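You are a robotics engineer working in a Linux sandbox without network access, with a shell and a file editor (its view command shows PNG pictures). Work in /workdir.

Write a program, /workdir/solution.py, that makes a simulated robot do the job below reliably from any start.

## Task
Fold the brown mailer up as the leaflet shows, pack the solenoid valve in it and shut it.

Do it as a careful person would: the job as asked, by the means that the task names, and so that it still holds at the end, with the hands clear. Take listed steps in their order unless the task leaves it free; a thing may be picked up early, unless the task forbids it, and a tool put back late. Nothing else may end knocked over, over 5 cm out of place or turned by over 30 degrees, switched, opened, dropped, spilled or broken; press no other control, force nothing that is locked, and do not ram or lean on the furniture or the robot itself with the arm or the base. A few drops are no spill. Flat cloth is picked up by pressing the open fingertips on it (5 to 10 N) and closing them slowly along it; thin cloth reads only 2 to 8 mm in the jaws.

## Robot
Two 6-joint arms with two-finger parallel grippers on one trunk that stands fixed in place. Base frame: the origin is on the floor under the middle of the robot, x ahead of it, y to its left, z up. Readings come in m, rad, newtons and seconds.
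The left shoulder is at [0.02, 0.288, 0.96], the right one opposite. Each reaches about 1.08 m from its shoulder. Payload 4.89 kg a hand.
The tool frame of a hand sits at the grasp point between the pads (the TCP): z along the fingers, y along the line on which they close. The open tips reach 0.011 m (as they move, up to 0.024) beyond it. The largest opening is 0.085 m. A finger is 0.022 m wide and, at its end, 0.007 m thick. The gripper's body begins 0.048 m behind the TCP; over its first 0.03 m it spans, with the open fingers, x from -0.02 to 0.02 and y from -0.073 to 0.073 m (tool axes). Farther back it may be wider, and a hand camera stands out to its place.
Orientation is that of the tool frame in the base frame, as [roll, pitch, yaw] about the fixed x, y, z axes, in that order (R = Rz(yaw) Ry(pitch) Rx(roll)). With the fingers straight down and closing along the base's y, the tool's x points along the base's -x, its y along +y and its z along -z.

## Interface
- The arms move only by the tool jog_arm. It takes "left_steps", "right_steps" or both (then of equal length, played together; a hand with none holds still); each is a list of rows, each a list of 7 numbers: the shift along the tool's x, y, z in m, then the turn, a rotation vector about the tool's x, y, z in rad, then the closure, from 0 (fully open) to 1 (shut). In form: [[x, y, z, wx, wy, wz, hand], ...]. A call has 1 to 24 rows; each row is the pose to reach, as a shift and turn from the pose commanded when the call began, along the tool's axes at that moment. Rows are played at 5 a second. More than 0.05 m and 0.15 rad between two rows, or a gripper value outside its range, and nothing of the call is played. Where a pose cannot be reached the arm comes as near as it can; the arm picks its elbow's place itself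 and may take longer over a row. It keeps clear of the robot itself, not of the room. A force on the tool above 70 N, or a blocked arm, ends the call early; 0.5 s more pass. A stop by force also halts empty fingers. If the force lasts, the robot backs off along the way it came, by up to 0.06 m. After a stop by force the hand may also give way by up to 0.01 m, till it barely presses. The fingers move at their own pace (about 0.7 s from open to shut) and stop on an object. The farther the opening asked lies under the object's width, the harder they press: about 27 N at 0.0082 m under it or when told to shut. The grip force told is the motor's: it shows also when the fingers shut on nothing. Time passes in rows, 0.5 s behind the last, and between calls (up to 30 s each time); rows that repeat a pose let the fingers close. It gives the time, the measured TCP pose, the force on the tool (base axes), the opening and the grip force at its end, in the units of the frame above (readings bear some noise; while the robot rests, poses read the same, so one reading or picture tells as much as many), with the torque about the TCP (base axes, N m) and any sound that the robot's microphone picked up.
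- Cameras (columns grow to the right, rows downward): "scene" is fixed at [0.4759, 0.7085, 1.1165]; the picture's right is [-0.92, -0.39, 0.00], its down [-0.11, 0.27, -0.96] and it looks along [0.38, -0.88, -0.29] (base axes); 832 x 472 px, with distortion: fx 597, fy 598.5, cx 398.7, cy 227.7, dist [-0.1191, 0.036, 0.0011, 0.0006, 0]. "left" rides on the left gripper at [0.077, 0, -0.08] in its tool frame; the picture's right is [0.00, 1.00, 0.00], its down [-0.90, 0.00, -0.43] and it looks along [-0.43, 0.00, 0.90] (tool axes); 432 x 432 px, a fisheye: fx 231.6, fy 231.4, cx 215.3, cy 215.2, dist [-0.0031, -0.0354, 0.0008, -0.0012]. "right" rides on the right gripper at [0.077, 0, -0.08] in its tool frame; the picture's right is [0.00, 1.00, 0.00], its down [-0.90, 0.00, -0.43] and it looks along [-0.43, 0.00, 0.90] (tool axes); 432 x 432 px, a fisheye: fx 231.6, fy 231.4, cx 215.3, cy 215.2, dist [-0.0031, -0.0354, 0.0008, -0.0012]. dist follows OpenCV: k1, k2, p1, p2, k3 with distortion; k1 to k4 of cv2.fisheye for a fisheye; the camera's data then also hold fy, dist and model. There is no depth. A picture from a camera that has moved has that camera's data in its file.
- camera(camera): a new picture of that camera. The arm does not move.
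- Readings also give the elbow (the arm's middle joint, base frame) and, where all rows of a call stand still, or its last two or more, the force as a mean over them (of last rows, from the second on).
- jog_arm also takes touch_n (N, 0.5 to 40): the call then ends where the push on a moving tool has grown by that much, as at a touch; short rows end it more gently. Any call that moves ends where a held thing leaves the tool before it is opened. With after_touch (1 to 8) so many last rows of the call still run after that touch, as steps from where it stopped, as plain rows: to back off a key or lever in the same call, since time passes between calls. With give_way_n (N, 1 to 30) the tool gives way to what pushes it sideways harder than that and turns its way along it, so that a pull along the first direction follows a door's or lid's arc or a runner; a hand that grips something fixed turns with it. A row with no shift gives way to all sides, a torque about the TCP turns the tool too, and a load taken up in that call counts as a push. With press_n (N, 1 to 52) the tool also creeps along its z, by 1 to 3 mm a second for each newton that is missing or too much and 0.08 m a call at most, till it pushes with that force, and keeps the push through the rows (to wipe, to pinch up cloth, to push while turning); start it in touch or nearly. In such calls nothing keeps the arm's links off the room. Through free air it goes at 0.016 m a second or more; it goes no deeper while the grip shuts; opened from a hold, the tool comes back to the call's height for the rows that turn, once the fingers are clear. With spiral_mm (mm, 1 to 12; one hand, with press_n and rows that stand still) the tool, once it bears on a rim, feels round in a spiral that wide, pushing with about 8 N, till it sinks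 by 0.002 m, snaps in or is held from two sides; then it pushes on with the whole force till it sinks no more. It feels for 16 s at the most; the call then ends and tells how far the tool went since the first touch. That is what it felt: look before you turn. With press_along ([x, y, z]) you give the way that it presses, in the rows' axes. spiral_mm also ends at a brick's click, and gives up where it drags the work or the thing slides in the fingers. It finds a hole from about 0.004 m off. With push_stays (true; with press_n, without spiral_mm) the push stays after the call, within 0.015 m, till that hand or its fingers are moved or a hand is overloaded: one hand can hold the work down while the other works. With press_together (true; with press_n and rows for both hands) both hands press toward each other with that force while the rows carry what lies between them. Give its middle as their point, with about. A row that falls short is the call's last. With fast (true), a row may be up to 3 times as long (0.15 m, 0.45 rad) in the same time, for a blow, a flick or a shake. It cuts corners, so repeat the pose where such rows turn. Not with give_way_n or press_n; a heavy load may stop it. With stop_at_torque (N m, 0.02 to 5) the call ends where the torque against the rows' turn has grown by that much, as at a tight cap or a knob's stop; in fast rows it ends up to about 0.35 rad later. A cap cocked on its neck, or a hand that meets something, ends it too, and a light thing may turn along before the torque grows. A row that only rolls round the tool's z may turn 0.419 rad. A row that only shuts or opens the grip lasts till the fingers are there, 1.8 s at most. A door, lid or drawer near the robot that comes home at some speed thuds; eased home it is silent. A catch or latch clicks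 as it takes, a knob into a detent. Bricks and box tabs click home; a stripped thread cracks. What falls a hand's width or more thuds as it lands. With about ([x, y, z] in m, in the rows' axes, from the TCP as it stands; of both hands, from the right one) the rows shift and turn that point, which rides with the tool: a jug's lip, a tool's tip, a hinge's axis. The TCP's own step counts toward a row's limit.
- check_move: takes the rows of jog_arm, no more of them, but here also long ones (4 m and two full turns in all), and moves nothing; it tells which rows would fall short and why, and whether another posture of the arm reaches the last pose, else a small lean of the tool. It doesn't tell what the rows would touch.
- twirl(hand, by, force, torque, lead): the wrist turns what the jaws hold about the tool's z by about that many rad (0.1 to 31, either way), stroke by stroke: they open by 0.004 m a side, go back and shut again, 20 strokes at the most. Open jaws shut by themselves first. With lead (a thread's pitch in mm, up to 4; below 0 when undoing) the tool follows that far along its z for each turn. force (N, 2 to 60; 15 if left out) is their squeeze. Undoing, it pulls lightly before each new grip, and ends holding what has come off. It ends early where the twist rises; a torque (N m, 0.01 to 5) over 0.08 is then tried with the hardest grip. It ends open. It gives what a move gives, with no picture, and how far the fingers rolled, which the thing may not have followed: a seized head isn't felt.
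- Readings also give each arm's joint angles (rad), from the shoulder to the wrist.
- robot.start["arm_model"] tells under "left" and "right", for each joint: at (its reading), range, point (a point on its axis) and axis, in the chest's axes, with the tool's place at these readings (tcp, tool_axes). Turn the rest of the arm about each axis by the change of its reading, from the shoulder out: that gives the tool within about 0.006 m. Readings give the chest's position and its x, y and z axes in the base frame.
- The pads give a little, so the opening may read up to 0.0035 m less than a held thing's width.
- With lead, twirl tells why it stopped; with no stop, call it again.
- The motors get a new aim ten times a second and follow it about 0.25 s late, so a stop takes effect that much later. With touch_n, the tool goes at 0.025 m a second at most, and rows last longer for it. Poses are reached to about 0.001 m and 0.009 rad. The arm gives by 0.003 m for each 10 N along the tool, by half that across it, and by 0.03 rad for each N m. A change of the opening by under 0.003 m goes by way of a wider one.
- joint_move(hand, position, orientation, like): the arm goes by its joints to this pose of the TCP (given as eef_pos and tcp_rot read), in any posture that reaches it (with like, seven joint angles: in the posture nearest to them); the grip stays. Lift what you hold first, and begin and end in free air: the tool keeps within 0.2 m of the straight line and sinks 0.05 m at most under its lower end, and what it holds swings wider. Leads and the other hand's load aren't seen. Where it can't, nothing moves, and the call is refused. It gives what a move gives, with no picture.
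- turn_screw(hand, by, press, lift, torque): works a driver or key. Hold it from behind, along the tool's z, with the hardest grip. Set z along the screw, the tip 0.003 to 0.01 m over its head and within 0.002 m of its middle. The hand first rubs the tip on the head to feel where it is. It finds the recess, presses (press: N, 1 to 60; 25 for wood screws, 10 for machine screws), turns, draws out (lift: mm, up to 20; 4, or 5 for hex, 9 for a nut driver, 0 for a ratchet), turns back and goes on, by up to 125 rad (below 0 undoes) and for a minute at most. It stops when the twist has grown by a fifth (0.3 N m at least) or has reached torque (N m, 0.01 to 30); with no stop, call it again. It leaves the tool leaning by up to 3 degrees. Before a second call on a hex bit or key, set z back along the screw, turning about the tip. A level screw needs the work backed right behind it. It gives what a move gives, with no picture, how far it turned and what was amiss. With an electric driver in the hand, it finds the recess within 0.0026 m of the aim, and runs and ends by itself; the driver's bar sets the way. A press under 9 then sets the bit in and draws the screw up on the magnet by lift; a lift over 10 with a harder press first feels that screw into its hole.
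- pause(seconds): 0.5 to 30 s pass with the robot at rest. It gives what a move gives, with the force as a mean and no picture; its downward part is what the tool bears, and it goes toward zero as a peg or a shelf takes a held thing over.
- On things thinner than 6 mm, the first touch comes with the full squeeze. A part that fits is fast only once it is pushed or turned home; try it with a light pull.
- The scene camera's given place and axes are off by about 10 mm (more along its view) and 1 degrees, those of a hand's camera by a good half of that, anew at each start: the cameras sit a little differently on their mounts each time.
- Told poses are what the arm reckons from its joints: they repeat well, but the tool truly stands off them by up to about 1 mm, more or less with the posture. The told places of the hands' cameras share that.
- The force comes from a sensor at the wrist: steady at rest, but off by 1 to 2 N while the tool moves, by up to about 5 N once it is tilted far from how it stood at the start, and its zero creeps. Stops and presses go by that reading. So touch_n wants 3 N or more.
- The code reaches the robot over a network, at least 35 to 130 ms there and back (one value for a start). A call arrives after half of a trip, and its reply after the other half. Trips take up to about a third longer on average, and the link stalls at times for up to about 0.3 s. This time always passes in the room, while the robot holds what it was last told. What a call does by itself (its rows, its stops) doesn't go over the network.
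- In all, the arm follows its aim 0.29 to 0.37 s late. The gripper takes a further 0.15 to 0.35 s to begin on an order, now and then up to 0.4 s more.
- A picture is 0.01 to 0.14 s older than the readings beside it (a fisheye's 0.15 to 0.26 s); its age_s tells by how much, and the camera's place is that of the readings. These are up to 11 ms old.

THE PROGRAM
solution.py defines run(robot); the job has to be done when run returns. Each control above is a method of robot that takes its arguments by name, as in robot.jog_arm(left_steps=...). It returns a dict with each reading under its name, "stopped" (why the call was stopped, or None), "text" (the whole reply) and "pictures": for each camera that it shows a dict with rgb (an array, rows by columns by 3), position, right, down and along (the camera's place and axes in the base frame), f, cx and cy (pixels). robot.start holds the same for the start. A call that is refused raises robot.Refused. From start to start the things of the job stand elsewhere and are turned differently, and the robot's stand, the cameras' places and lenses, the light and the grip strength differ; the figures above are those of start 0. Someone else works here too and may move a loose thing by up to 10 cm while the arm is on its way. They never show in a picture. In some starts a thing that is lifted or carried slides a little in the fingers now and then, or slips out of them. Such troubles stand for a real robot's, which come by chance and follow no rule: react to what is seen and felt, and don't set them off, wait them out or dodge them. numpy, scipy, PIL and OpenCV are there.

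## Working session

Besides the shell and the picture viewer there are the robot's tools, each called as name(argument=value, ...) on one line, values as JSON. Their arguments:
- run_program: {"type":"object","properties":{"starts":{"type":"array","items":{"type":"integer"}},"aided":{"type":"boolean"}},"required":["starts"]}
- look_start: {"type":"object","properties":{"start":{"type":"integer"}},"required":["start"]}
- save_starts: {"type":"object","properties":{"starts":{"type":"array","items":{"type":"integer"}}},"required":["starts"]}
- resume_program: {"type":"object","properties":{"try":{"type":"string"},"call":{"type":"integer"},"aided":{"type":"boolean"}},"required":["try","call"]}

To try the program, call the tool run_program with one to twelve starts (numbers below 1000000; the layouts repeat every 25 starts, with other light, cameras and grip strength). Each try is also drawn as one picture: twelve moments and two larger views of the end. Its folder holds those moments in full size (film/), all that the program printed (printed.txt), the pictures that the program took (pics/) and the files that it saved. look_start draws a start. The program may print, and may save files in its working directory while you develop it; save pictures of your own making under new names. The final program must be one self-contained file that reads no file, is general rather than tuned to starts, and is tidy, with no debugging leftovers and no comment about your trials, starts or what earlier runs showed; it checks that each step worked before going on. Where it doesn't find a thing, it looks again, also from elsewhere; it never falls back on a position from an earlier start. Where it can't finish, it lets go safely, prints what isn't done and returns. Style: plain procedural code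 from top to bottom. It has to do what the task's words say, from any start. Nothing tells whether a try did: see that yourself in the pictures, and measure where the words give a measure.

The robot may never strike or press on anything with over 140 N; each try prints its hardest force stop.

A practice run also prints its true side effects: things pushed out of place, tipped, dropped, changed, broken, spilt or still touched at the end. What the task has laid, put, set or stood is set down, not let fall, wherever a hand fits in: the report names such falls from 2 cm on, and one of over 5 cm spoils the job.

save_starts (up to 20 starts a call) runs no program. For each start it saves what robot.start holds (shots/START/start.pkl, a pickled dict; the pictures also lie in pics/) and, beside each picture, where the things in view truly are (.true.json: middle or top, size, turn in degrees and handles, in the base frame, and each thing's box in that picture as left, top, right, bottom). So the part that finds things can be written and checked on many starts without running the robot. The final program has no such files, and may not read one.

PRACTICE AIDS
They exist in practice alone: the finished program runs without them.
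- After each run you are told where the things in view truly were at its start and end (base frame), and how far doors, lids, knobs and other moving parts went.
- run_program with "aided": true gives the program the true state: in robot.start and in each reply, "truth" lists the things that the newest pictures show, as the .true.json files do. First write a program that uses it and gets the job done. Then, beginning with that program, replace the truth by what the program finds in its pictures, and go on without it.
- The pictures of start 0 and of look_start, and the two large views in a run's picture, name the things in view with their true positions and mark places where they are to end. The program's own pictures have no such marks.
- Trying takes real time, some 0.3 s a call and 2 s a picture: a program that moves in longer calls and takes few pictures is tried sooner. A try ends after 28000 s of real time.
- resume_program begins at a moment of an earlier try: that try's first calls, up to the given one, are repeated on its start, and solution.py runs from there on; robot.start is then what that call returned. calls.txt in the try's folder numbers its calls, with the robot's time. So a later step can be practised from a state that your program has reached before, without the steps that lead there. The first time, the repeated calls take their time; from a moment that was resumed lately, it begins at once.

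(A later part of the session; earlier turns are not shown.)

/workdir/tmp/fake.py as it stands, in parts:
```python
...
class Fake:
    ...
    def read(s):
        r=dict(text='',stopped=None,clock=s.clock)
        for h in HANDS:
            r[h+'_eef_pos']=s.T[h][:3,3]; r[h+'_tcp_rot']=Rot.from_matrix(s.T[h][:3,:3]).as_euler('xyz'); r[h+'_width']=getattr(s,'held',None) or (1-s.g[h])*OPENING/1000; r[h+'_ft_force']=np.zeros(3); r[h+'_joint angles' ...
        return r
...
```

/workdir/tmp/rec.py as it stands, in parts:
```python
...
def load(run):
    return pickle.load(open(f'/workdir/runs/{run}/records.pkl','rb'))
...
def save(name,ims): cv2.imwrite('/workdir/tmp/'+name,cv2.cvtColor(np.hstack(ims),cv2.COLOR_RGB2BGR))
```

View /workdir/runs/059_start211/film.png

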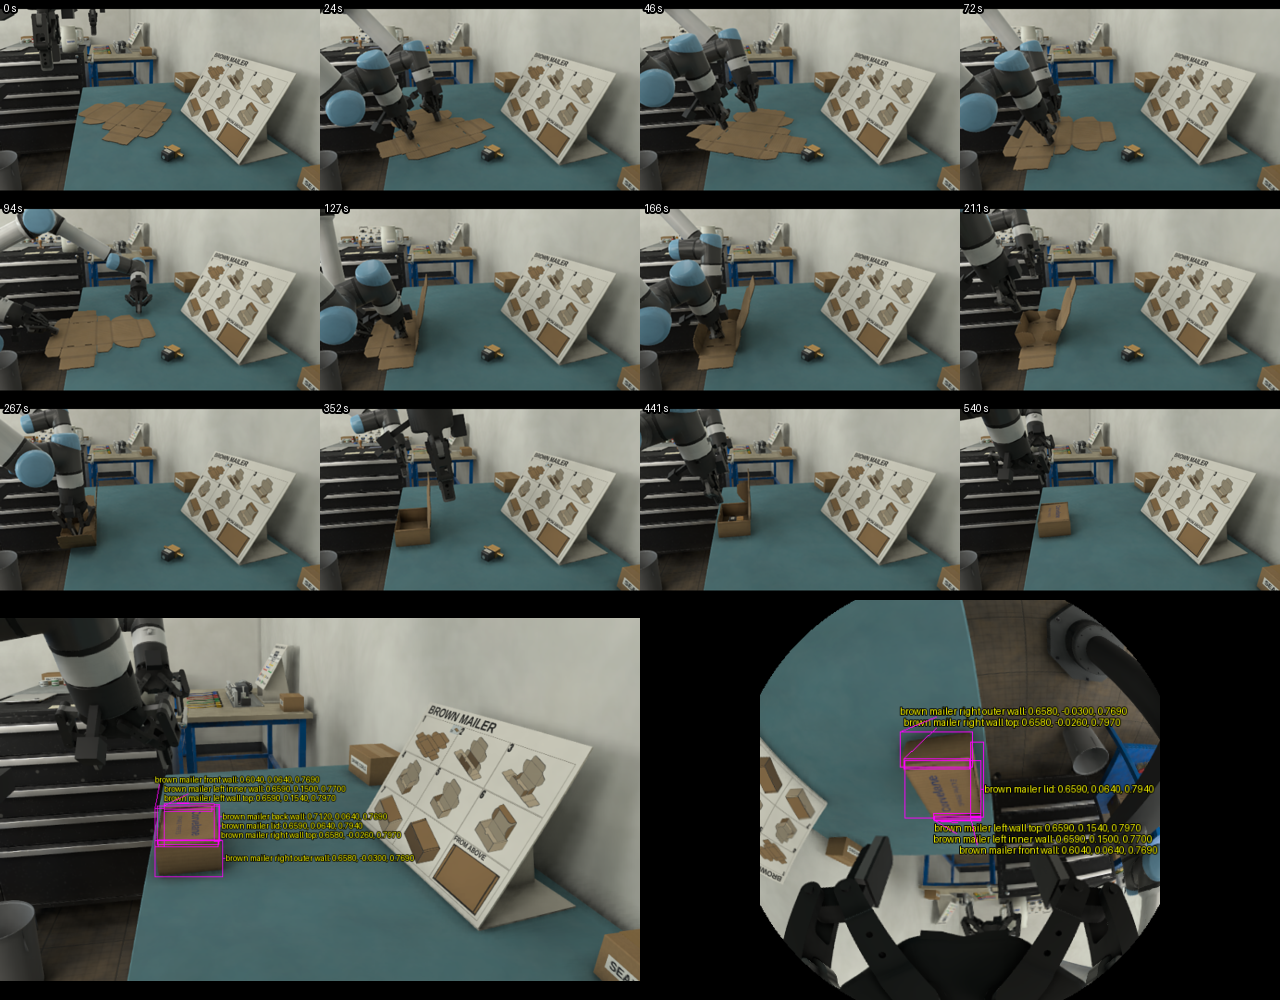

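```bash
cd /workdir && ls runs/059_start211 runs/059_start211/film; ls runs/059_start211/pics | tail -40 | tr '\n' ' '; sed -n 175,235p runs/059_start211/calls.txt | cut -c1-200
```

```text
runs/059_start211:
calls.txt
film
film.png
pics
printed.txt
solution.py

runs/059_start211/film:
00_0s.png
01_24s.png
02_46s.png
03_72s.png
04_94s.png
05_127s.png
06_166s.png
07_211s.png
08_267s.png
09_352s.png
10_441s.png
11_540s.png
232_left.json 232_left.png 233_right.json 233_right.png 236_right.json 236_right.png 243_left.json 243_left.png 244_right.json 244_right.png 246_left.json 246_left.png 247_right.json 247_right.png 249_right.json 249_right.png 257_left.json 257_left.png 265_left.json 265_left.png 266_right.json 266_right.png 268_right.json 268_right.png 278_left.json 278_left.png 279_right.json 279_right.png 288_left.json 288_left.png 289_right.json 289_right.png 305_left.json 305_left.png 306_right.json 306_right.png 318_left.json 318_left.png 319_right.json 319_right.png 175 342.1 s jog_arm
176 343.8 s jog_arm
177 345.7 s jog_arm
178 347.6 s jog_arm
179 349.6 s jog_arm
180 349.6 s camera
181 349.8 s camera
182 352.4 s jog_arm
183 352.4 s camera
184 355.6 s jog_arm
185 355.7 s camera
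186 356.9 s jog_arm
187 358.8 s jog_arm
188 361.3 s jog_arm
189 362.2 s jog_arm
190 364.4 s jog_arm
191 366.6 s jog_arm
192 368.0 s jog_arm
193 369.9 s jog_arm
194 370.0 s camera
195 370.1 s camera
196 372.3 s jog_arm
197 372.4 s camera
198 374.1 s jog_arm
199 377.3 s jog_arm
200 379.0 s jog_arm
201 381.7 s jog_arm
202 383.6 s jog_arm
203 385.7 s jog_arm
204 385.8 s camera
205 385.9 s camera
206 387.2 s jog_arm
207 387.3 s camera
208 387.4 s camera
209 391.4 s jog_arm
210 391.5 s camera
211 392.7 s jog_arm
212 394.6 s jog_arm
213 397.1 s jog_arm
214 398.0 s jog_arm
215 401.5 s jog_arm
216 402.7 s jog_arm
217 402.8 s camera
218 406.0 s jog_arm
219 407.3 s jog_arm
220 409.1 s jog_arm
221 411.6 s jog_arm
222 413.0 s jog_arm
223 414.9 s jog_arm
224 415.0 s camera
225 415.1 s camera
226 417.2 s jog_arm
227 417.3 s camera
228 419.1 s jog_arm
229 423.2 s jog_arm
230 425.1 s jog_arm
231 428.8 s jog_arm
232 433.4 s pause
233 435.7 s jog_arm
234 440.6 s jog_arm
235 441.8 s jog_arm
```

```bash
cd /workdir && cat > sheet.py <<'EOF'
"""sheet.py RUN: per start the last look into the open box and the end view; also counts the looks into the box."""
import sys, glob, json, re, os
import numpy as np
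from PIL import Image, ImageDraw
run = sys.argv[1]
dirs = sorted(glob.glob(f'runs/{run}_start*'))
W = 4
sheet = Image.new('RGB', (W * 400, ((len(dirs) + W - 1) // W) * 200))
for i, d in enumerate(dirs):
    pics = sorted(glob.glob(d + '/pics/*_right.json'))
    into = []
    for p in pics:
        j = json.load(open(p))
        a = np.array(j['along']); pos = np.array(j['position'])
        if a[2] < -0.55 and a[0] > 0.6 and abs(a[1]) < 0.25 and 0.90 < pos[2] < 0.96 and int(os.path.basename(p)[:3]) > 120:
            into.append((p, pos.round(3).tolist(), a.round(2).tolist()))
    print(d, [os.path.basename(p)[:3] for p, _, _ in into], open(d + '/printed.txt').read().strip()[-60:])
    x, y = (i % W) * 400, (i // W) * 200
    if into:
        sheet.paste(Image.open(into[-1][0][:-5] + '.png').crop((96, 60, 336, 300)).resize((200, 200)), (x, y))
    end = Image.open(sorted(glob.glob(d + '/film/*.png'))[-1])
    film = Image.open(d + '/film.png')
    sheet.paste(film.crop((960, 408, 1280, 590)).resize((200, 114)), (x + 200, y + 40))
    ImageDraw.Draw(sheet).text((x + 205, y + 10), d.split('start')[1], fill='yellow')
sheet.save(f'tmp/sheet_{run}.png')
EOF
python3 sheet.py 059; for f in runs/059_start211/pics/2[0-6]*_right.json; do python3 -c "
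import json,sys,numpy as np
j=json.load(open('$f')); print('$f'[-14:], np.round(j['position'],3), np.round(j['along'],2))"; done
```

```text
runs/059_start200 ['201', '223'] The mailer is folded, packed and shut.
runs/059_start201 ['207'] The mailer is folded, packed and shut.
runs/059_start202 ['204'] The mailer is folded, packed and shut.
runs/059_start203 ['199'] The mailer is folded, packed and shut.
runs/059_start204 ['251'] The mailer is folded, packed and shut.
runs/059_start205 ['220'] The mailer is folded, packed and shut.
runs/059_start206 ['214'] The mailer is folded, packed and shut.
runs/059_start207 ['201'] The mailer is folded, packed and shut.
runs/059_start208 ['213'] The mailer is folded, packed and shut.
runs/059_start209 ['232'] The mailer is folded, packed and shut.
runs/059_start210 ['221'] The mailer is folded, packed and shut.
runs/059_start211 ['236', '268'] The mailer is folded, packed and shut.
211_right.json [ 0.476 -0.208  0.983] [ 0.62  0.3  -0.73]
218_right.json [ 0.525 -0.208  0.983] [ 0.62  0.3  -0.73]
221_right.json [ 0.646 -0.36   1.084] [ 0.58  0.   -0.82]
223_right.json [ 0.783 -0.267  0.862] [ 0.54  0.36 -0.76]
233_right.json [ 0.523 -0.207  0.983] [ 0.61  0.31 -0.73]
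236_right.json [0.558 0.003 0.932] [ 0.74 -0.   -0.68]
244_right.json [ 0.522 -0.128  0.983] [ 0.62  0.31 -0.72]
247_right.json [ 0.528 -0.146  0.984] [ 0.62  0.3  -0.73]
249_right.json [ 0.775 -0.348  0.862] [ 0.36  0.55 -0.76]
266_right.json [ 0.53  -0.146  0.981] [ 0.61  0.31 -0.73]
268_right.json [0.567 0.063 0.931] [ 0.73 -0.01 -0.68]
```

View /workdir/tmp/sheet_059.png

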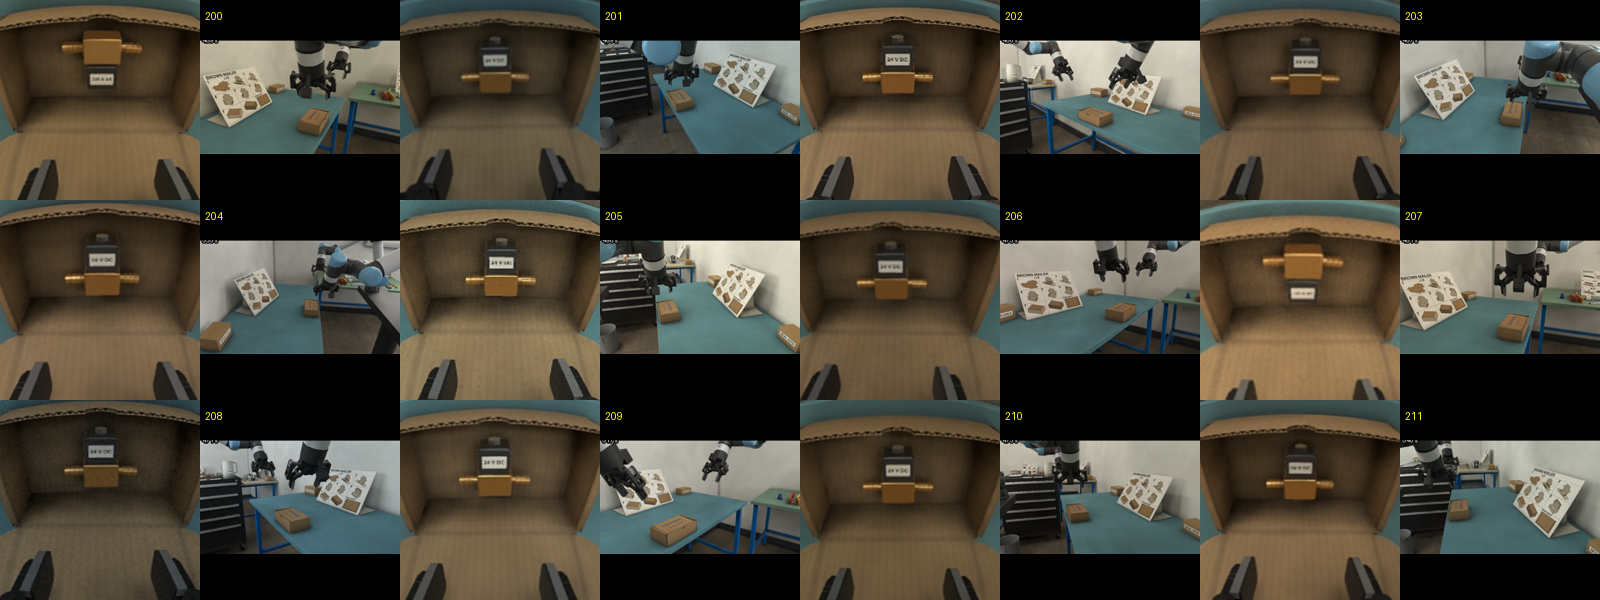

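```bash
cd /workdir && python3 - <<'EOF'
from PIL import Image, ImageDraw
import glob
def strip(d, names, out):
    im = Image.new('RGB', (300*len(names), 300))
    for i,n in enumerate(names):
        im.paste(Image.open(f'{d}/pics/{n}.png').resize((300,300)), (300*i,0))
        ImageDraw.Draw(im).text((300*i+4,4), n, fill='yellow')
    return im
import os
print(sorted(os.path.basename(p)[:-4] for p in glob.glob('runs/059_start200/pics/[12]*_right.png')))
a = strip('runs/059_start211', ['223_right','233_right','236_right','249_right','268_right'], None)
a.save('tmp/ep211.png')
EOF
sed -n 148,200p runs/059_start200/calls.txt | tr '\n' ';'
```

```text
['114_right', '126_right', '138_right', '165_right', '185_right', '192_right', '195_right', '199_right', '201_right', '204_right', '220_right', '223_right', '234_right', '244_right', '261_right', '276_right']
148 311.3 s jog_arm;149 311.5 s camera;150 311.6 s camera;151 315.4 s jog_arm;152 317.2 s jog_arm;153 319.1 s jog_arm;154 321.1 s jog_arm;155 323.0 s jog_arm;156 323.1 s camera;157 323.3 s camera;158 326.7 s jog_arm;159 326.8 s camera;160 328.4 s jog_arm;161 330.3 s jog_arm;162 330.4 s camera;163 330.6 s camera;164 332.8 s jog_arm;165 332.9 s camera;166 334.7 s jog_arm;167 338.3 s jog_arm;168 338.4 s camera;169 339.7 s jog_arm;170 341.6 s jog_arm;171 344.0 s jog_arm;172 344.9 s jog_arm;173 346.6 s jog_arm;174 347.8 s jog_arm;175 347.9 s camera;176 351.2 s jog_arm;177 352.6 s jog_arm;178 354.4 s jog_arm;179 356.8 s jog_arm;180 358.1 s jog_arm;181 360.1 s jog_arm;182 360.2 s camera;183 360.3 s camera;184 362.5 s jog_arm;185 362.6 s camera;186 364.4 s jog_arm;187 368.6 s jog_arm;188 370.5 s jog_arm;189 374.2 s jog_arm;190 378.9 s pause;191 381.2 s jog_arm;192 386.2 s jog_arm;193 387.3 s jog_arm;194 387.4 s camera;195 387.6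 s camera;196 392.0 s jog_arm;197 394.0 s jog_arm;198 397.7 s jog_arm;199 402.4 s pause;200 404.7 s jog_arm;
```

```bash
cd /workdir && python3 - <<'EOF'
from PIL import Image, ImageDraw
def strip(d, names):
    im = Image.new('RGB', (300*len(names), 300))
    for i,n in enumerate(names):
        im.paste(Image.open(f'{d}/pics/{n}.png').resize((300,300)), (300*i,0))
        ImageDraw.Draw(im).text((300*i+4,4), d[-3:]+' '+n, fill='yellow')
    return im
a = strip('runs/059_start211', ['221_right','223_right','233_right','247_right','249_right'])
b = strip('runs/059_start200', ['192_right','195_right','199_right','201_right','204_right'])
im = Image.new('RGB',(1500,600)); im.paste(a,(0,0)); im.paste(b,(0,300)); im.save('tmp/ep.png')
EOF
```

```text
(no output)
```

View /workdir/tmp/ep.png

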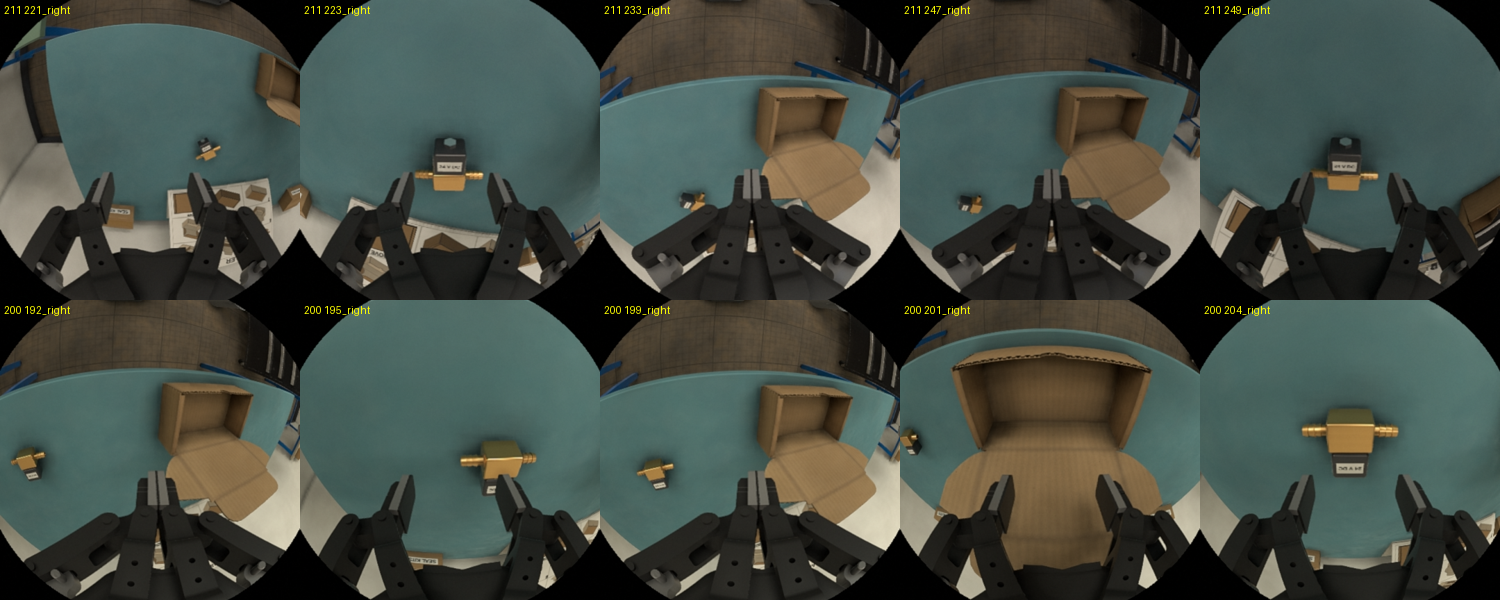

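run_program(starts=[212,213,214,215,216,217,218,219,220,221,222,223], aided=false)

```text
start 212: the program ran to its end; ended at 473 s after 230 calls; force stops 0; side effects: none; picture: runs/060_start212/film.png
truly, at the start (base frame, m): brown mailer middle [0.741, 0.023, 0.741], turned -53.0 degrees; solenoid valve middle [0.68, -0.246, 0.753], turned 28.0 degrees; brown mailer inside top [0.744, 0.025, 0.743], turned -53.0 degrees; brown mailer left inner wall middle [0.63, 0.167, 0.741], turned to 0.0 degrees (shut 90.0, open 0.0); brown mailer left wall top middle [0.648, 0.143, 0.741], turned to 0.0 degrees (shut 90.0, open 0.0); brown mailer left front ear middle [0.608, 0.064, 0.741], turned to -0.0 degrees (shut 90.0, open 0.0); brown mailer left outer wall middle [0.667, 0.119, 0.741], turned to -0.0 degrees (shut 90.0, open 0.0); brown mailer right front ear middle [0.746, -0.116, 0.741], turned to -0.0 degrees (shut 90.0, open 0.0); brown mailer left back ear middle [0.735, 0.161, 0.741], turned to 0.0 degrees (shut 90.0, open 0.0); brown mailer right inner wall middle [0.851, -0.122, 0.741], turned to 0.0 degrees (shut 90.0, open 0.0); brown mailer right wall top middle [0.833, -0.098, 0.741], turned to 0.0 degrees (shut 90.0, open 0.0); brown mailer right outer wall middle [0.814, -0.073, 0.741], turned to -0.0 degrees (shut 90.0, open 0.0); brown mailer front wall middle [0.676, -0.027, 0.741], turned to 0.0 degrees (shut 90.0, open 0.0); brown mailer left lid wing middle [0.807, 0.202, 0.741], turned to 0.0 degrees (shut 90.0, open 0.0); brown mailer back wall middle [0.805, 0.072, 0.741], turned to -0.0 degrees (shut 90.0, open 0.0)
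truly, at the end (base frame, m): brown mailer right wall top middle [0.663, -0.087, 0.797], turned to 88.3 degrees (shut 90.0, open 0.0); brown mailer left wall top middle [0.648, 0.093, 0.797], turned to 89.8 degrees (shut 90.0, open 0.0); brown mailer right outer wall middle [0.664, -0.09, 0.769], turned to 89.5 degrees (shut 90.0, open 0.0); brown mailer left outer wall middle [0.648, 0.096, 0.769], turned to 89.5 degrees (shut 90.0, open 0.0); brown mailer right inner wall middle [0.663, -0.083, 0.77], turned to 90.9 degrees (shut 90.0, open 0.0); brown mailer left inner wall middle [0.649, 0.089, 0.77], turned to 89.4 degrees (shut 90.0, open 0.0); brown mailer lid middle [0.656, 0.003, 0.794], turned to 91.1 degrees (shut 90.0, open 0.0); brown mailer front wall middle [0.602, -0.002, 0.769], turned to 89.1 degrees (shut 90.0, open 0.0)
truly, parts that move: brown mailer left inner wall turns from 90 (shut) to 0 (open) degrees: 0 at the start, 0 to 109.2 on the way, 89.4 at the end; brown mailer left wall top turns from 90 (shut) to 0 (open) degrees: 0 at the start, -0.1 to 99.3 on the way, 89.8 at the end; brown mailer left front ear turns from 90 (shut) to 0 (open) degrees: -0 at the start, -0 to 156.7 on the way, 89.5 at the end; brown mailer left outer wall turns from 90 (shut) to 0 (open) degrees: -0 at the start, -0 to 90.5 on the way, 89.5 at the end; brown mailer right front ear turns from 90 (shut) to 0 (open) degrees: -0 at the start, -0 to 158.3 on the way, 89.5 at the end; brown mailer left back ear turns from 90 (shut) to 0 (open) degrees: 0 at the start, -0.4 to 152.5 on the way, 89.5 at the end; brown mailer right inner wall turns from 90 (shut) to 0 (open) degrees: 0 at the start, 0 to 110 on the way, 90.9 at the end; brown mailer right wall top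 turns from 90 (shut) to 0 (open) degrees: 0 at the start, 0 to 99.4 on the way, 88.3 at the end
The mailer is folded, packed and shut.

start 213: the program ran to its end; ended at 491 s after 233 calls; force stops 0; side effects: none; picture: runs/060_start213/film.png
truly, at the start (base frame, m): brown mailer middle [0.775, 0.063, 0.741], turned -61.0 degrees; solenoid valve middle [0.668, -0.236, 0.753], turned 152.0 degrees; brown mailer inside top [0.778, 0.065, 0.743], turned -61.0 degrees; brown mailer left inner wall middle [0.688, 0.223, 0.741], turned to 0.0 degrees (shut 90.0, open 0.0); brown mailer left wall top middle [0.702, 0.196, 0.741], turned to 0.0 degrees (shut 90.0, open 0.0); brown mailer left back ear middle [0.791, 0.201, 0.741], turned to 0.0 degrees (shut 90.0, open 0.0); brown mailer left outer wall middle [0.717, 0.169, 0.741], turned to -0.0 degrees (shut 90.0, open 0.0); brown mailer left lid wing middle [0.868, 0.23, 0.741], turned to 0.0 degrees (shut 90.0, open 0.0); brown mailer left front ear middle [0.65, 0.124, 0.741], turned to -0.0 degrees (shut 90.0, open 0.0); brown mailer back wall middle [0.846, 0.102, 0.741], turned to -0.0 degrees (shut 90.0, open 0.0); brown mailer right front ear middle [0.759, -0.075, 0.741], turned to -0.0 degrees (shut 90.0, open 0.0); brown mailer lid middle [0.917, 0.14, 0.741], turned to -0.0 degrees (shut 90.0, open 0.0); brown mailer front wall middle [0.703, 0.024, 0.741], turned to 0.0 degrees (shut 90.0, open 0.0); brown mailer tuck flap middle [0.983, 0.177, 0.741], turned to -0.0 degrees (shut 90.0, open 0.0); brown mailer right inner wall middle [0.862, -0.097, 0.741], turned to 0.0 degrees (shut 90.0, open 0.0); brown mailer right wall top middle [0.847, -0.07, 0.741], turned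 to 0.0 degrees (shut 90.0, open 0.0)
truly, at the end (base frame, m): brown mailer left wall top middle [0.656, 0.092, 0.797], turned to 90.3 degrees (shut 90.0, open 0.0); brown mailer right wall top middle [0.653, -0.089, 0.797], turned to 88.9 degrees (shut 90.0, open 0.0); brown mailer left outer wall middle [0.656, 0.095, 0.769], turned to 89.5 degrees (shut 90.0, open 0.0); brown mailer right outer wall middle [0.653, -0.092, 0.769], turned to 89.5 degrees (shut 90.0, open 0.0); brown mailer left lid wing middle [0.656, 0.082, 0.774], turned to 95.2 degrees (shut 90.0, open 0.0); brown mailer left inner wall middle [0.656, 0.088, 0.769], turned to 88.9 degrees (shut 90.0, open 0.0); brown mailer right inner wall middle [0.653, -0.085, 0.77], turned to 90.4 degrees (shut 90.0, open 0.0); brown mailer lid middle [0.655, 0.001, 0.794], turned to 91.1 degrees (shut 90.0, open 0.0); brown mailer front wall middle [0.6, 0.002, 0.769], turned to 89.0 degrees (shut 90.0, open 0.0); brown mailer back wall middle [0.708, 0.0, 0.769], turned to 91.4 degrees (shut 90.0, open 0.0)
truly, parts that move: brown mailer left inner wall turns from 90 (shut) to 0 (open) degrees: 0 at the start, 0 to 108.9 on the way, 88.9 at the end; brown mailer left wall top turns from 90 (shut) to 0 (open) degrees: 0 at the start, 0 to 99.3 on the way, 90.3 at the end; brown mailer left back ear turns from 90 (shut) to 0 (open) degrees: 0 at the start, -0.6 to 154.5 on the way, 89.5 at the end; brown mailer left outer wall turns from 90 (shut) to 0 (open) degrees: -0 at the start, -0 to 90.4 on the way, 89.5 at the end; brown mailer left lid wing turns from 90 (shut) to 0 (open) degrees: 0 at the start, 0 to 164.3 on the way, 95.2 at the end; brown mailer left front ear turns from 90 (shut) to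 0 (open) degrees: -0 at the start, -1 to 157.7 on the way, 89.5 at the end; brown mailer back wall turns from 90 (shut) to 0 (open) degrees: -0 at the start, -0.6 to 134.5 on the way, 91.4 at the end; brown mailer right front ear turns from 90 (shut) to 0 (open) degrees: -0 at the start, -1 to 156.7 on the way, 89.5 at the end
The mailer is folded, packed and shut.

start 214: the program ran to its end; ended at 450 s after 214 calls; force stops 0; side effects: none; picture: runs/060_start214/film.png
truly, at the start (base frame, m): brown mailer middle [0.747, 0.035, 0.741], turned -114.0 degrees; solenoid valve middle [0.732, -0.276, 0.753], turned 86.0 degrees; brown mailer inside top [0.751, 0.033, 0.743], turned -114.0 degrees; brown mailer left front ear middle [0.721, 0.172, 0.741], turned to -0.0 degrees (shut 90.0, open 0.0); brown mailer right inner wall middle [0.673, -0.131, 0.741], turned to 0.0 degrees (shut 90.0, open 0.0); brown mailer front wall middle [0.673, 0.068, 0.741], turned to 0.0 degrees (shut 90.0, open 0.0); brown mailer right wall top middle [0.685, -0.103, 0.741], turned to 0.0 degrees (shut 90.0, open 0.0); brown mailer right front ear middle [0.628, -0.035, 0.741], turned to -0.0 degrees (shut 90.0, open 0.0); brown mailer left outer wall middle [0.797, 0.145, 0.741], turned to -0.0 degrees (shut 90.0, open 0.0); brown mailer left wall top middle [0.81, 0.174, 0.741], turned to 0.0 degrees (shut 90.0, open 0.0); brown mailer right outer wall middle [0.698, -0.075, 0.741], turned to -0.0 degrees (shut 90.0, open 0.0); brown mailer left inner wall middle [0.822, 0.201, 0.741], turned to 0.0 degrees (shut 90.0, open 0.0); brown mailer right back ear middle [0.774, -0.101, 0.741], turned to 0.0 degrees (shut 90.0, open 0.0); brown mailer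 left back ear middle [0.867, 0.106, 0.741], turned to 0.0 degrees (shut 90.0, open 0.0); brown mailer back wall middle [0.822, 0.002, 0.741], turned to -0.0 degrees (shut 90.0, open 0.0)
truly, at the end (base frame, m): brown mailer middle [0.656, 0.002, 0.741], turned -88.0 degrees; brown mailer right wall top middle [0.66, -0.088, 0.797], turned to 88.7 degrees (shut 90.0, open 0.0); brown mailer left wall top middle [0.652, 0.092, 0.797], turned to 90.4 degrees (shut 90.0, open 0.0); brown mailer left front ear middle [0.621, 0.091, 0.768], turned to 89.5 degrees (shut 90.0, open 0.0); brown mailer right outer wall middle [0.66, -0.091, 0.769], turned to 89.5 degrees (shut 90.0, open 0.0); brown mailer left outer wall middle [0.652, 0.096, 0.769], turned to 89.5 degrees (shut 90.0, open 0.0); brown mailer left lid wing middle [0.653, 0.083, 0.774], turned to 93.1 degrees (shut 90.0, open 0.0); brown mailer right inner wall middle [0.659, -0.084, 0.77], turned to 90.5 degrees (shut 90.0, open 0.0); brown mailer left inner wall middle [0.652, 0.088, 0.769], turned to 88.8 degrees (shut 90.0, open 0.0); brown mailer lid middle [0.656, 0.002, 0.794], turned to 91.1 degrees (shut 90.0, open 0.0); brown mailer front wall middle [0.601, 0.0, 0.769], turned to 88.7 degrees (shut 90.0, open 0.0); brown mailer tuck flap middle [0.604, 0.0, 0.768], turned to 88.4 degrees (shut 90.0, open 0.0); brown mailer back wall middle [0.709, 0.004, 0.769], turned to 91.4 degrees (shut 90.0, open 0.0)
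truly, parts that move: brown mailer left front ear turns from 90 (shut) to 0 (open) degrees: -0 at the start, -1.6 to 156.4 on the way, 89.5 at the end; brown mailer right inner wall turns from 90 (shut) to 0 (open) degrees: 0 at the start, 0 to 106.6 on the way, 90.5 at the end; brown mailer front wall turns from 90 (shut) to 0 (open) degrees: 0 at the start, -0.9 to 135.2 on the way, 88.7 at the end; brown mailer right wall top turns from 90 (shut) to 0 (open) degrees: 0 at the start, -0.1 to 99.3 on the way, 88.7 at the end; brown mailer right front ear turns from 90 (shut) to 0 (open) degrees: -0 at the start, -1.6 to 156.3 on the way, 89.5 at the end; brown mailer left outer wall turns from 90 (shut) to 0 (open) degrees: -0 at the start, -0 to 90.5 on the way, 89.5 at the end; brown mailer left wall top turns from 90 (shut) to 0 (open) degrees: 0 at the start, 0 to 99.3 on the way, 90.4 at the end; brown mailer right outer wall turns from 90 (shut) to 0 (open) degrees: -0 at the start, -0 to 90.4 on the way, 89.5 at the end
The mailer is folded, packed and shut.

start 215: the program ran to its end; ended at 529 s after 262 calls; force stops 0; side effects: none; picture: runs/060_start215/film.png
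truly, at the start (base frame, m): brown mailer middle [0.848, -0.051, 0.741], turned 136.0 degrees; solenoid valve middle [0.919, -0.31, 0.753], turned 30.0 degrees; brown mailer inside top [0.846, -0.054, 0.743], turned 136.0 degrees; brown mailer right inner wall middle [0.718, 0.076, 0.741], turned to 0.0 degrees (shut 90.0, open 0.0); brown mailer right wall top middle [0.74, 0.055, 0.741], turned to 0.0 degrees (shut 90.0, open 0.0); brown mailer right outer wall middle [0.762, 0.034, 0.741], turned to -0.0 degrees (shut 90.0, open 0.0); brown mailer right back ear middle [0.711, -0.029, 0.741], turned to 0.0 degrees (shut 90.0, open 0.0); brown mailer tuck flap middle [0.682, -0.221, 0.741], turned to -0.0 degrees (shut 90.0, open 0.0); brown mailer right front ear middle [0.823, 0.086, 0.741], turned to -0.0 degrees (shut 90.0, open 0.0); brown mailer right lid wing middle [0.662, -0.096, 0.741], turned to 0.0 degrees (shut 90.0, open 0.0); brown mailer lid middle [0.736, -0.166, 0.741], turned to -0.0 degrees (shut 90.0, open 0.0); brown mailer left lid wing middle [0.808, -0.238, 0.741], turned to 0.0 degrees (shut 90.0, open 0.0); brown mailer back wall middle [0.791, -0.109, 0.741], turned to -0.0 degrees (shut 90.0, open 0.0); brown mailer front wall middle [0.905, 0.007, 0.741], turned to 0.0 degrees (shut 90.0, open 0.0); brown mailer left back ear middle [0.874, -0.187, 0.741], turned to 0.0 degrees (shut 90.0, open 0.0)
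truly, at the end (base frame, m): brown mailer middle [0.756, 0.001, 0.741], turned -87.0 degrees; brown mailer right wall top middle [0.761, -0.089, 0.797], turned to 88.7 degrees (shut 90.0, open 0.0); brown mailer left wall top middle [0.752, 0.091, 0.797], turned to 90.4 degrees (shut 90.0, open 0.0); brown mailer right outer wall middle [0.761, -0.092, 0.769], turned to 89.5 degrees (shut 90.0, open 0.0); brown mailer left outer wall middle [0.751, 0.094, 0.769], turned to 89.5 degrees (shut 90.0, open 0.0); brown mailer right inner wall middle [0.76, -0.085, 0.77], turned to 90.5 degrees (shut 90.0, open 0.0); brown mailer left inner wall middle [0.752, 0.087, 0.769], turned to 88.9 degrees (shut 90.0, open 0.0); brown mailer lid middle [0.756, 0.001, 0.794], turned to 91.1 degrees (shut 90.0, open 0.0); brown mailer front wall middle [0.702, -0.002, 0.769], turned to 89.0 degrees (shut 90.0, open 0.0); brown mailer tuck flap middle [0.705, -0.002, 0.768], turned to 88.4 degrees (shut 90.0, open 0.0)
truly, parts that move: brown mailer right inner wall turns from 90 (shut) to 0 (open) degrees: 0 at the start, 0 to 109.7 on the way, 90.5 at the end; brown mailer right wall top turns from 90 (shut) to 0 (open) degrees: 0 at the start, 0 to 99.5 on the way, 88.7 at the end; brown mailer right outer wall turns from 90 (shut) to 0 (open) degrees: -0 at the start, -0 to 90.5 on the way, 89.5 at the end; brown mailer right back ear turns from 90 (shut) to 0 (open) degrees: 0 at the start, -1.8 to 152.4 on the way, 89.5 at the end; brown mailer tuck flap turns from 90 (shut) to 0 (open) degrees: -0 at the start, -0.6 to 110.5 on the way, 88.4 at the end; brown mailer right front ear turns from 90 (shut) to 0 (open) degrees: -0 at the start, -0 to 159.3 on the way, 89.5 at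 the end; brown mailer right lid wing turns from 90 (shut) to 0 (open) degrees: 0 at the start, -0.9 to 165.6 on the way, 95.8 at the end; brown mailer lid turns from 90 (shut) to 0 (open) degrees: -0 at the start, -11.2 to 91.2 on the way, 91.1 at the end
The mailer is folded, packed and shut.

start 216: the program ran to its end; ended at 456 s after 215 calls; force stops 0; side effects: none; picture: runs/060_start216/film.png
truly, at the start (base frame, m): brown mailer middle [0.736, 0.031, 0.741], turned -127.0 degrees; solenoid valve middle [0.747, -0.278, 0.753], turned 33.0 degrees; brown mailer inside top [0.739, 0.029, 0.743], turned -127.0 degrees; brown mailer left front ear middle [0.741, 0.17, 0.741], turned to -0.0 degrees (shut 90.0, open 0.0); brown mailer front wall middle [0.671, 0.08, 0.741], turned to 0.0 degrees (shut 90.0, open 0.0); brown mailer right lid wing middle [0.803, -0.148, 0.741], turned to 0.0 degrees (shut 90.0, open 0.0); brown mailer left outer wall middle [0.809, 0.127, 0.741], turned to -0.0 degrees (shut 90.0, open 0.0); brown mailer left wall top middle [0.828, 0.152, 0.741], turned to 0.0 degrees (shut 90.0, open 0.0); brown mailer left inner wall middle [0.846, 0.176, 0.741], turned to 0.0 degrees (shut 90.0, open 0.0); brown mailer right back ear middle [0.731, -0.108, 0.741], turned to 0.0 degrees (shut 90.0, open 0.0); brown mailer right inner wall middle [0.625, -0.114, 0.741], turned to 0.0 degrees (shut 90.0, open 0.0); brown mailer right wall top middle [0.644, -0.09, 0.741], turned to 0.0 degrees (shut 90.0, open 0.0); brown mailer right front ear middle [0.603, -0.011, 0.741], turned to -0.0 degrees (shut 90.0, open 0.0); brown mailer right outer wall middle [0.663, -0.065, 0.741], turned to -0.0 degrees (shut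 90.0, open 0.0); brown mailer left back ear middle [0.868, 0.073, 0.741], turned to 0.0 degrees (shut 90.0, open 0.0); brown mailer lid middle [0.864, -0.067, 0.741], turned to -0.0 degrees (shut 90.0, open 0.0)
truly, at the end (base frame, m): brown mailer left wall top middle [0.651, 0.092, 0.796], turned to 90.7 degrees (shut 90.0, open 0.0); brown mailer right wall top middle [0.655, -0.088, 0.797], turned to 87.2 degrees (shut 90.0, open 0.0); brown mailer left outer wall middle [0.651, 0.096, 0.769], turned to 89.5 degrees (shut 90.0, open 0.0); brown mailer right outer wall middle [0.655, -0.091, 0.769], turned to 89.5 degrees (shut 90.0, open 0.0); brown mailer left lid wing middle [0.652, 0.083, 0.774], turned to 93.7 degrees (shut 90.0, open 0.0); brown mailer right inner wall middle [0.655, -0.084, 0.77], turned to 92.0 degrees (shut 90.0, open 0.0); brown mailer left inner wall middle [0.651, 0.089, 0.769], turned to 88.5 degrees (shut 90.0, open 0.0); brown mailer lid middle [0.653, 0.002, 0.794], turned to 91.1 degrees (shut 90.0, open 0.0); brown mailer front wall middle [0.599, 0.001, 0.769], turned to 89.0 degrees (shut 90.0, open 0.0); brown mailer back wall middle [0.706, 0.003, 0.769], turned to 91.4 degrees (shut 90.0, open 0.0)
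truly, parts that move: brown mailer left front ear turns from 90 (shut) to 0 (open) degrees: -0 at the start, -0.5 to 157.8 on the way, 89.5 at the end; brown mailer front wall turns from 90 (shut) to 0 (open) degrees: 0 at the start, -0.9 to 134.5 on the way, 89 at the end; brown mailer right lid wing turns from 90 (shut) to 0 (open) degrees: 0 at the start, -0.8 to 166.8 on the way, 96.7 at the end; brown mailer left outer wall turns from 90 (shut) to 0 (open) degrees: -0 at the start, -0 to 90.5 on the way, 89.5 at the end; brown mailer left wall top turns from 90 (shut) to 0 (open) degrees: 0 at the start, 0 to 99.3 on the way, 90.7 at the end; brown mailer left inner wall turns from 90 (shut) to 0 (open) degrees: 0 at the start, 0 to 108 on the way, 88.5 at the end; brown mailer right back ear turns from 90 (shut) to 0 (open) degrees: 0 at the start, -0.5 to 155 on the way, 89.5 at the end; brown mailer right inner wall turns from 90 (shut) to 0 (open) degrees: 0 at the start, 0 to 109.2 on the way, 92 at the end
The mailer is folded, packed and shut.

start 217: the program ran to its end; ended at 485 s after 233 calls; force stops 0; side effects: none; picture: runs/060_start217/film.png
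truly, at the start (base frame, m): brown mailer middle [0.768, -0.116, 0.741], turned -131.0 degrees; solenoid valve middle [0.753, -0.321, 0.753], turned 45.0 degrees; brown mailer inside top [0.771, -0.118, 0.743], turned -131.0 degrees; brown mailer left front ear middle [0.782, 0.023, 0.741], turned to -0.0 degrees (shut 90.0, open 0.0); brown mailer right inner wall middle [0.649, -0.253, 0.741], turned to 0.0 degrees (shut 90.0, open 0.0); brown mailer front wall middle [0.706, -0.063, 0.741], turned to 0.0 degrees (shut 90.0, open 0.0); brown mailer right wall top middle [0.668, -0.23, 0.741], turned to 0.0 degrees (shut 90.0, open 0.0); brown mailer left outer wall middle [0.847, -0.024, 0.741], turned to -0.0 degrees (shut 90.0, open 0.0); brown mailer left wall top middle [0.867, -0.001, 0.741], turned to 0.0 degrees (shut 90.0, open 0.0); brown mailer left inner wall middle [0.887, 0.022, 0.741], turned to 0.0 degrees (shut 90.0, open 0.0); brown mailer right outer wall middle [0.689, -0.207, 0.741], turned to -0.0 degrees (shut 90.0, open 0.0); brown mailer right back ear middle [0.754, -0.254, 0.741], turned to 0.0 degrees (shut 90.0, open 0.0); brown mailer right front ear middle [0.633, -0.149, 0.741], turned to -0.0 degrees (shut 90.0, open 0.0); brown mailer right lid wing middle [0.824, -0.299, 0.741], turned to 0.0 degrees (shut 90.0, open 0.0); brown mailer left back ear middle [0.903, -0.082, 0.741], turned to 0.0 degrees (shut 90.0, open 0.0)
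truly, at the end (base frame, m): brown mailer left wall top middle [0.655, 0.092, 0.797], turned to 90.3 degrees (shut 90.0, open 0.0); brown mailer right wall top middle [0.654, -0.089, 0.797], turned to 87.5 degrees (shut 90.0, open 0.0); brown mailer left outer wall middle [0.656, 0.095, 0.769], turned to 89.5 degrees (shut 90.0, open 0.0); brown mailer right outer wall middle [0.654, -0.092, 0.769], turned to 89.5 degrees (shut 90.0, open 0.0); brown mailer left lid wing middle [0.656, 0.082, 0.774], turned to 93.9 degrees (shut 90.0, open 0.0); brown mailer left inner wall middle [0.655, 0.088, 0.769], turned to 88.9 degrees (shut 90.0, open 0.0); brown mailer right inner wall middle [0.654, -0.085, 0.77], turned to 91.7 degrees (shut 90.0, open 0.0); brown mailer lid middle [0.655, 0.002, 0.794], turned to 91.1 degrees (shut 90.0, open 0.0); brown mailer front wall middle [0.6, 0.002, 0.769], turned to 89.0 degrees (shut 90.0, open 0.0); brown mailer tuck flap middle [0.603, 0.002, 0.768], turned to 88.4 degrees (shut 90.0, open 0.0); brown mailer back wall middle [0.708, 0.001, 0.769], turned to 91.4 degrees (shut 90.0, open 0.0)
truly, parts that move: brown mailer left front ear turns from 90 (shut) to 0 (open) degrees: -0 at the start, -0 to 158.2 on the way, 89.5 at the end; brown mailer right inner wall turns from 90 (shut) to 0 (open) degrees: 0 at the start, 0 to 108.3 on the way, 91.7 at the end; brown mailer front wall turns from 90 (shut) to 0 (open) degrees: 0 at the start, -1.1 to 133.5 on the way, 89 at the end; brown mailer right wall top turns from 90 (shut) to 0 (open) degrees: 0 at the start, 0 to 99.1 on the way, 87.5 at the end; brown mailer left outer wall turns from 90 (shut) to 0 (open) degrees: -0 at the start, -0 to 90.5 on the way, 89.5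 at the end; brown mailer left wall top turns from 90 (shut) to 0 (open) degrees: 0 at the start, 0 to 99.1 on the way, 90.3 at the end; brown mailer left inner wall turns from 90 (shut) to 0 (open) degrees: 0 at the start, 0 to 107.6 on the way, 88.9 at the end; brown mailer right outer wall turns from 90 (shut) to 0 (open) degrees: -0 at the start, -0 to 90.5 on the way, 89.5 at the end
The mailer is folded, packed and shut.

start 218: the program ran to its end; ended at 475 s after 227 calls; force stops 0; side effects: none; picture: runs/060_start218/film.png
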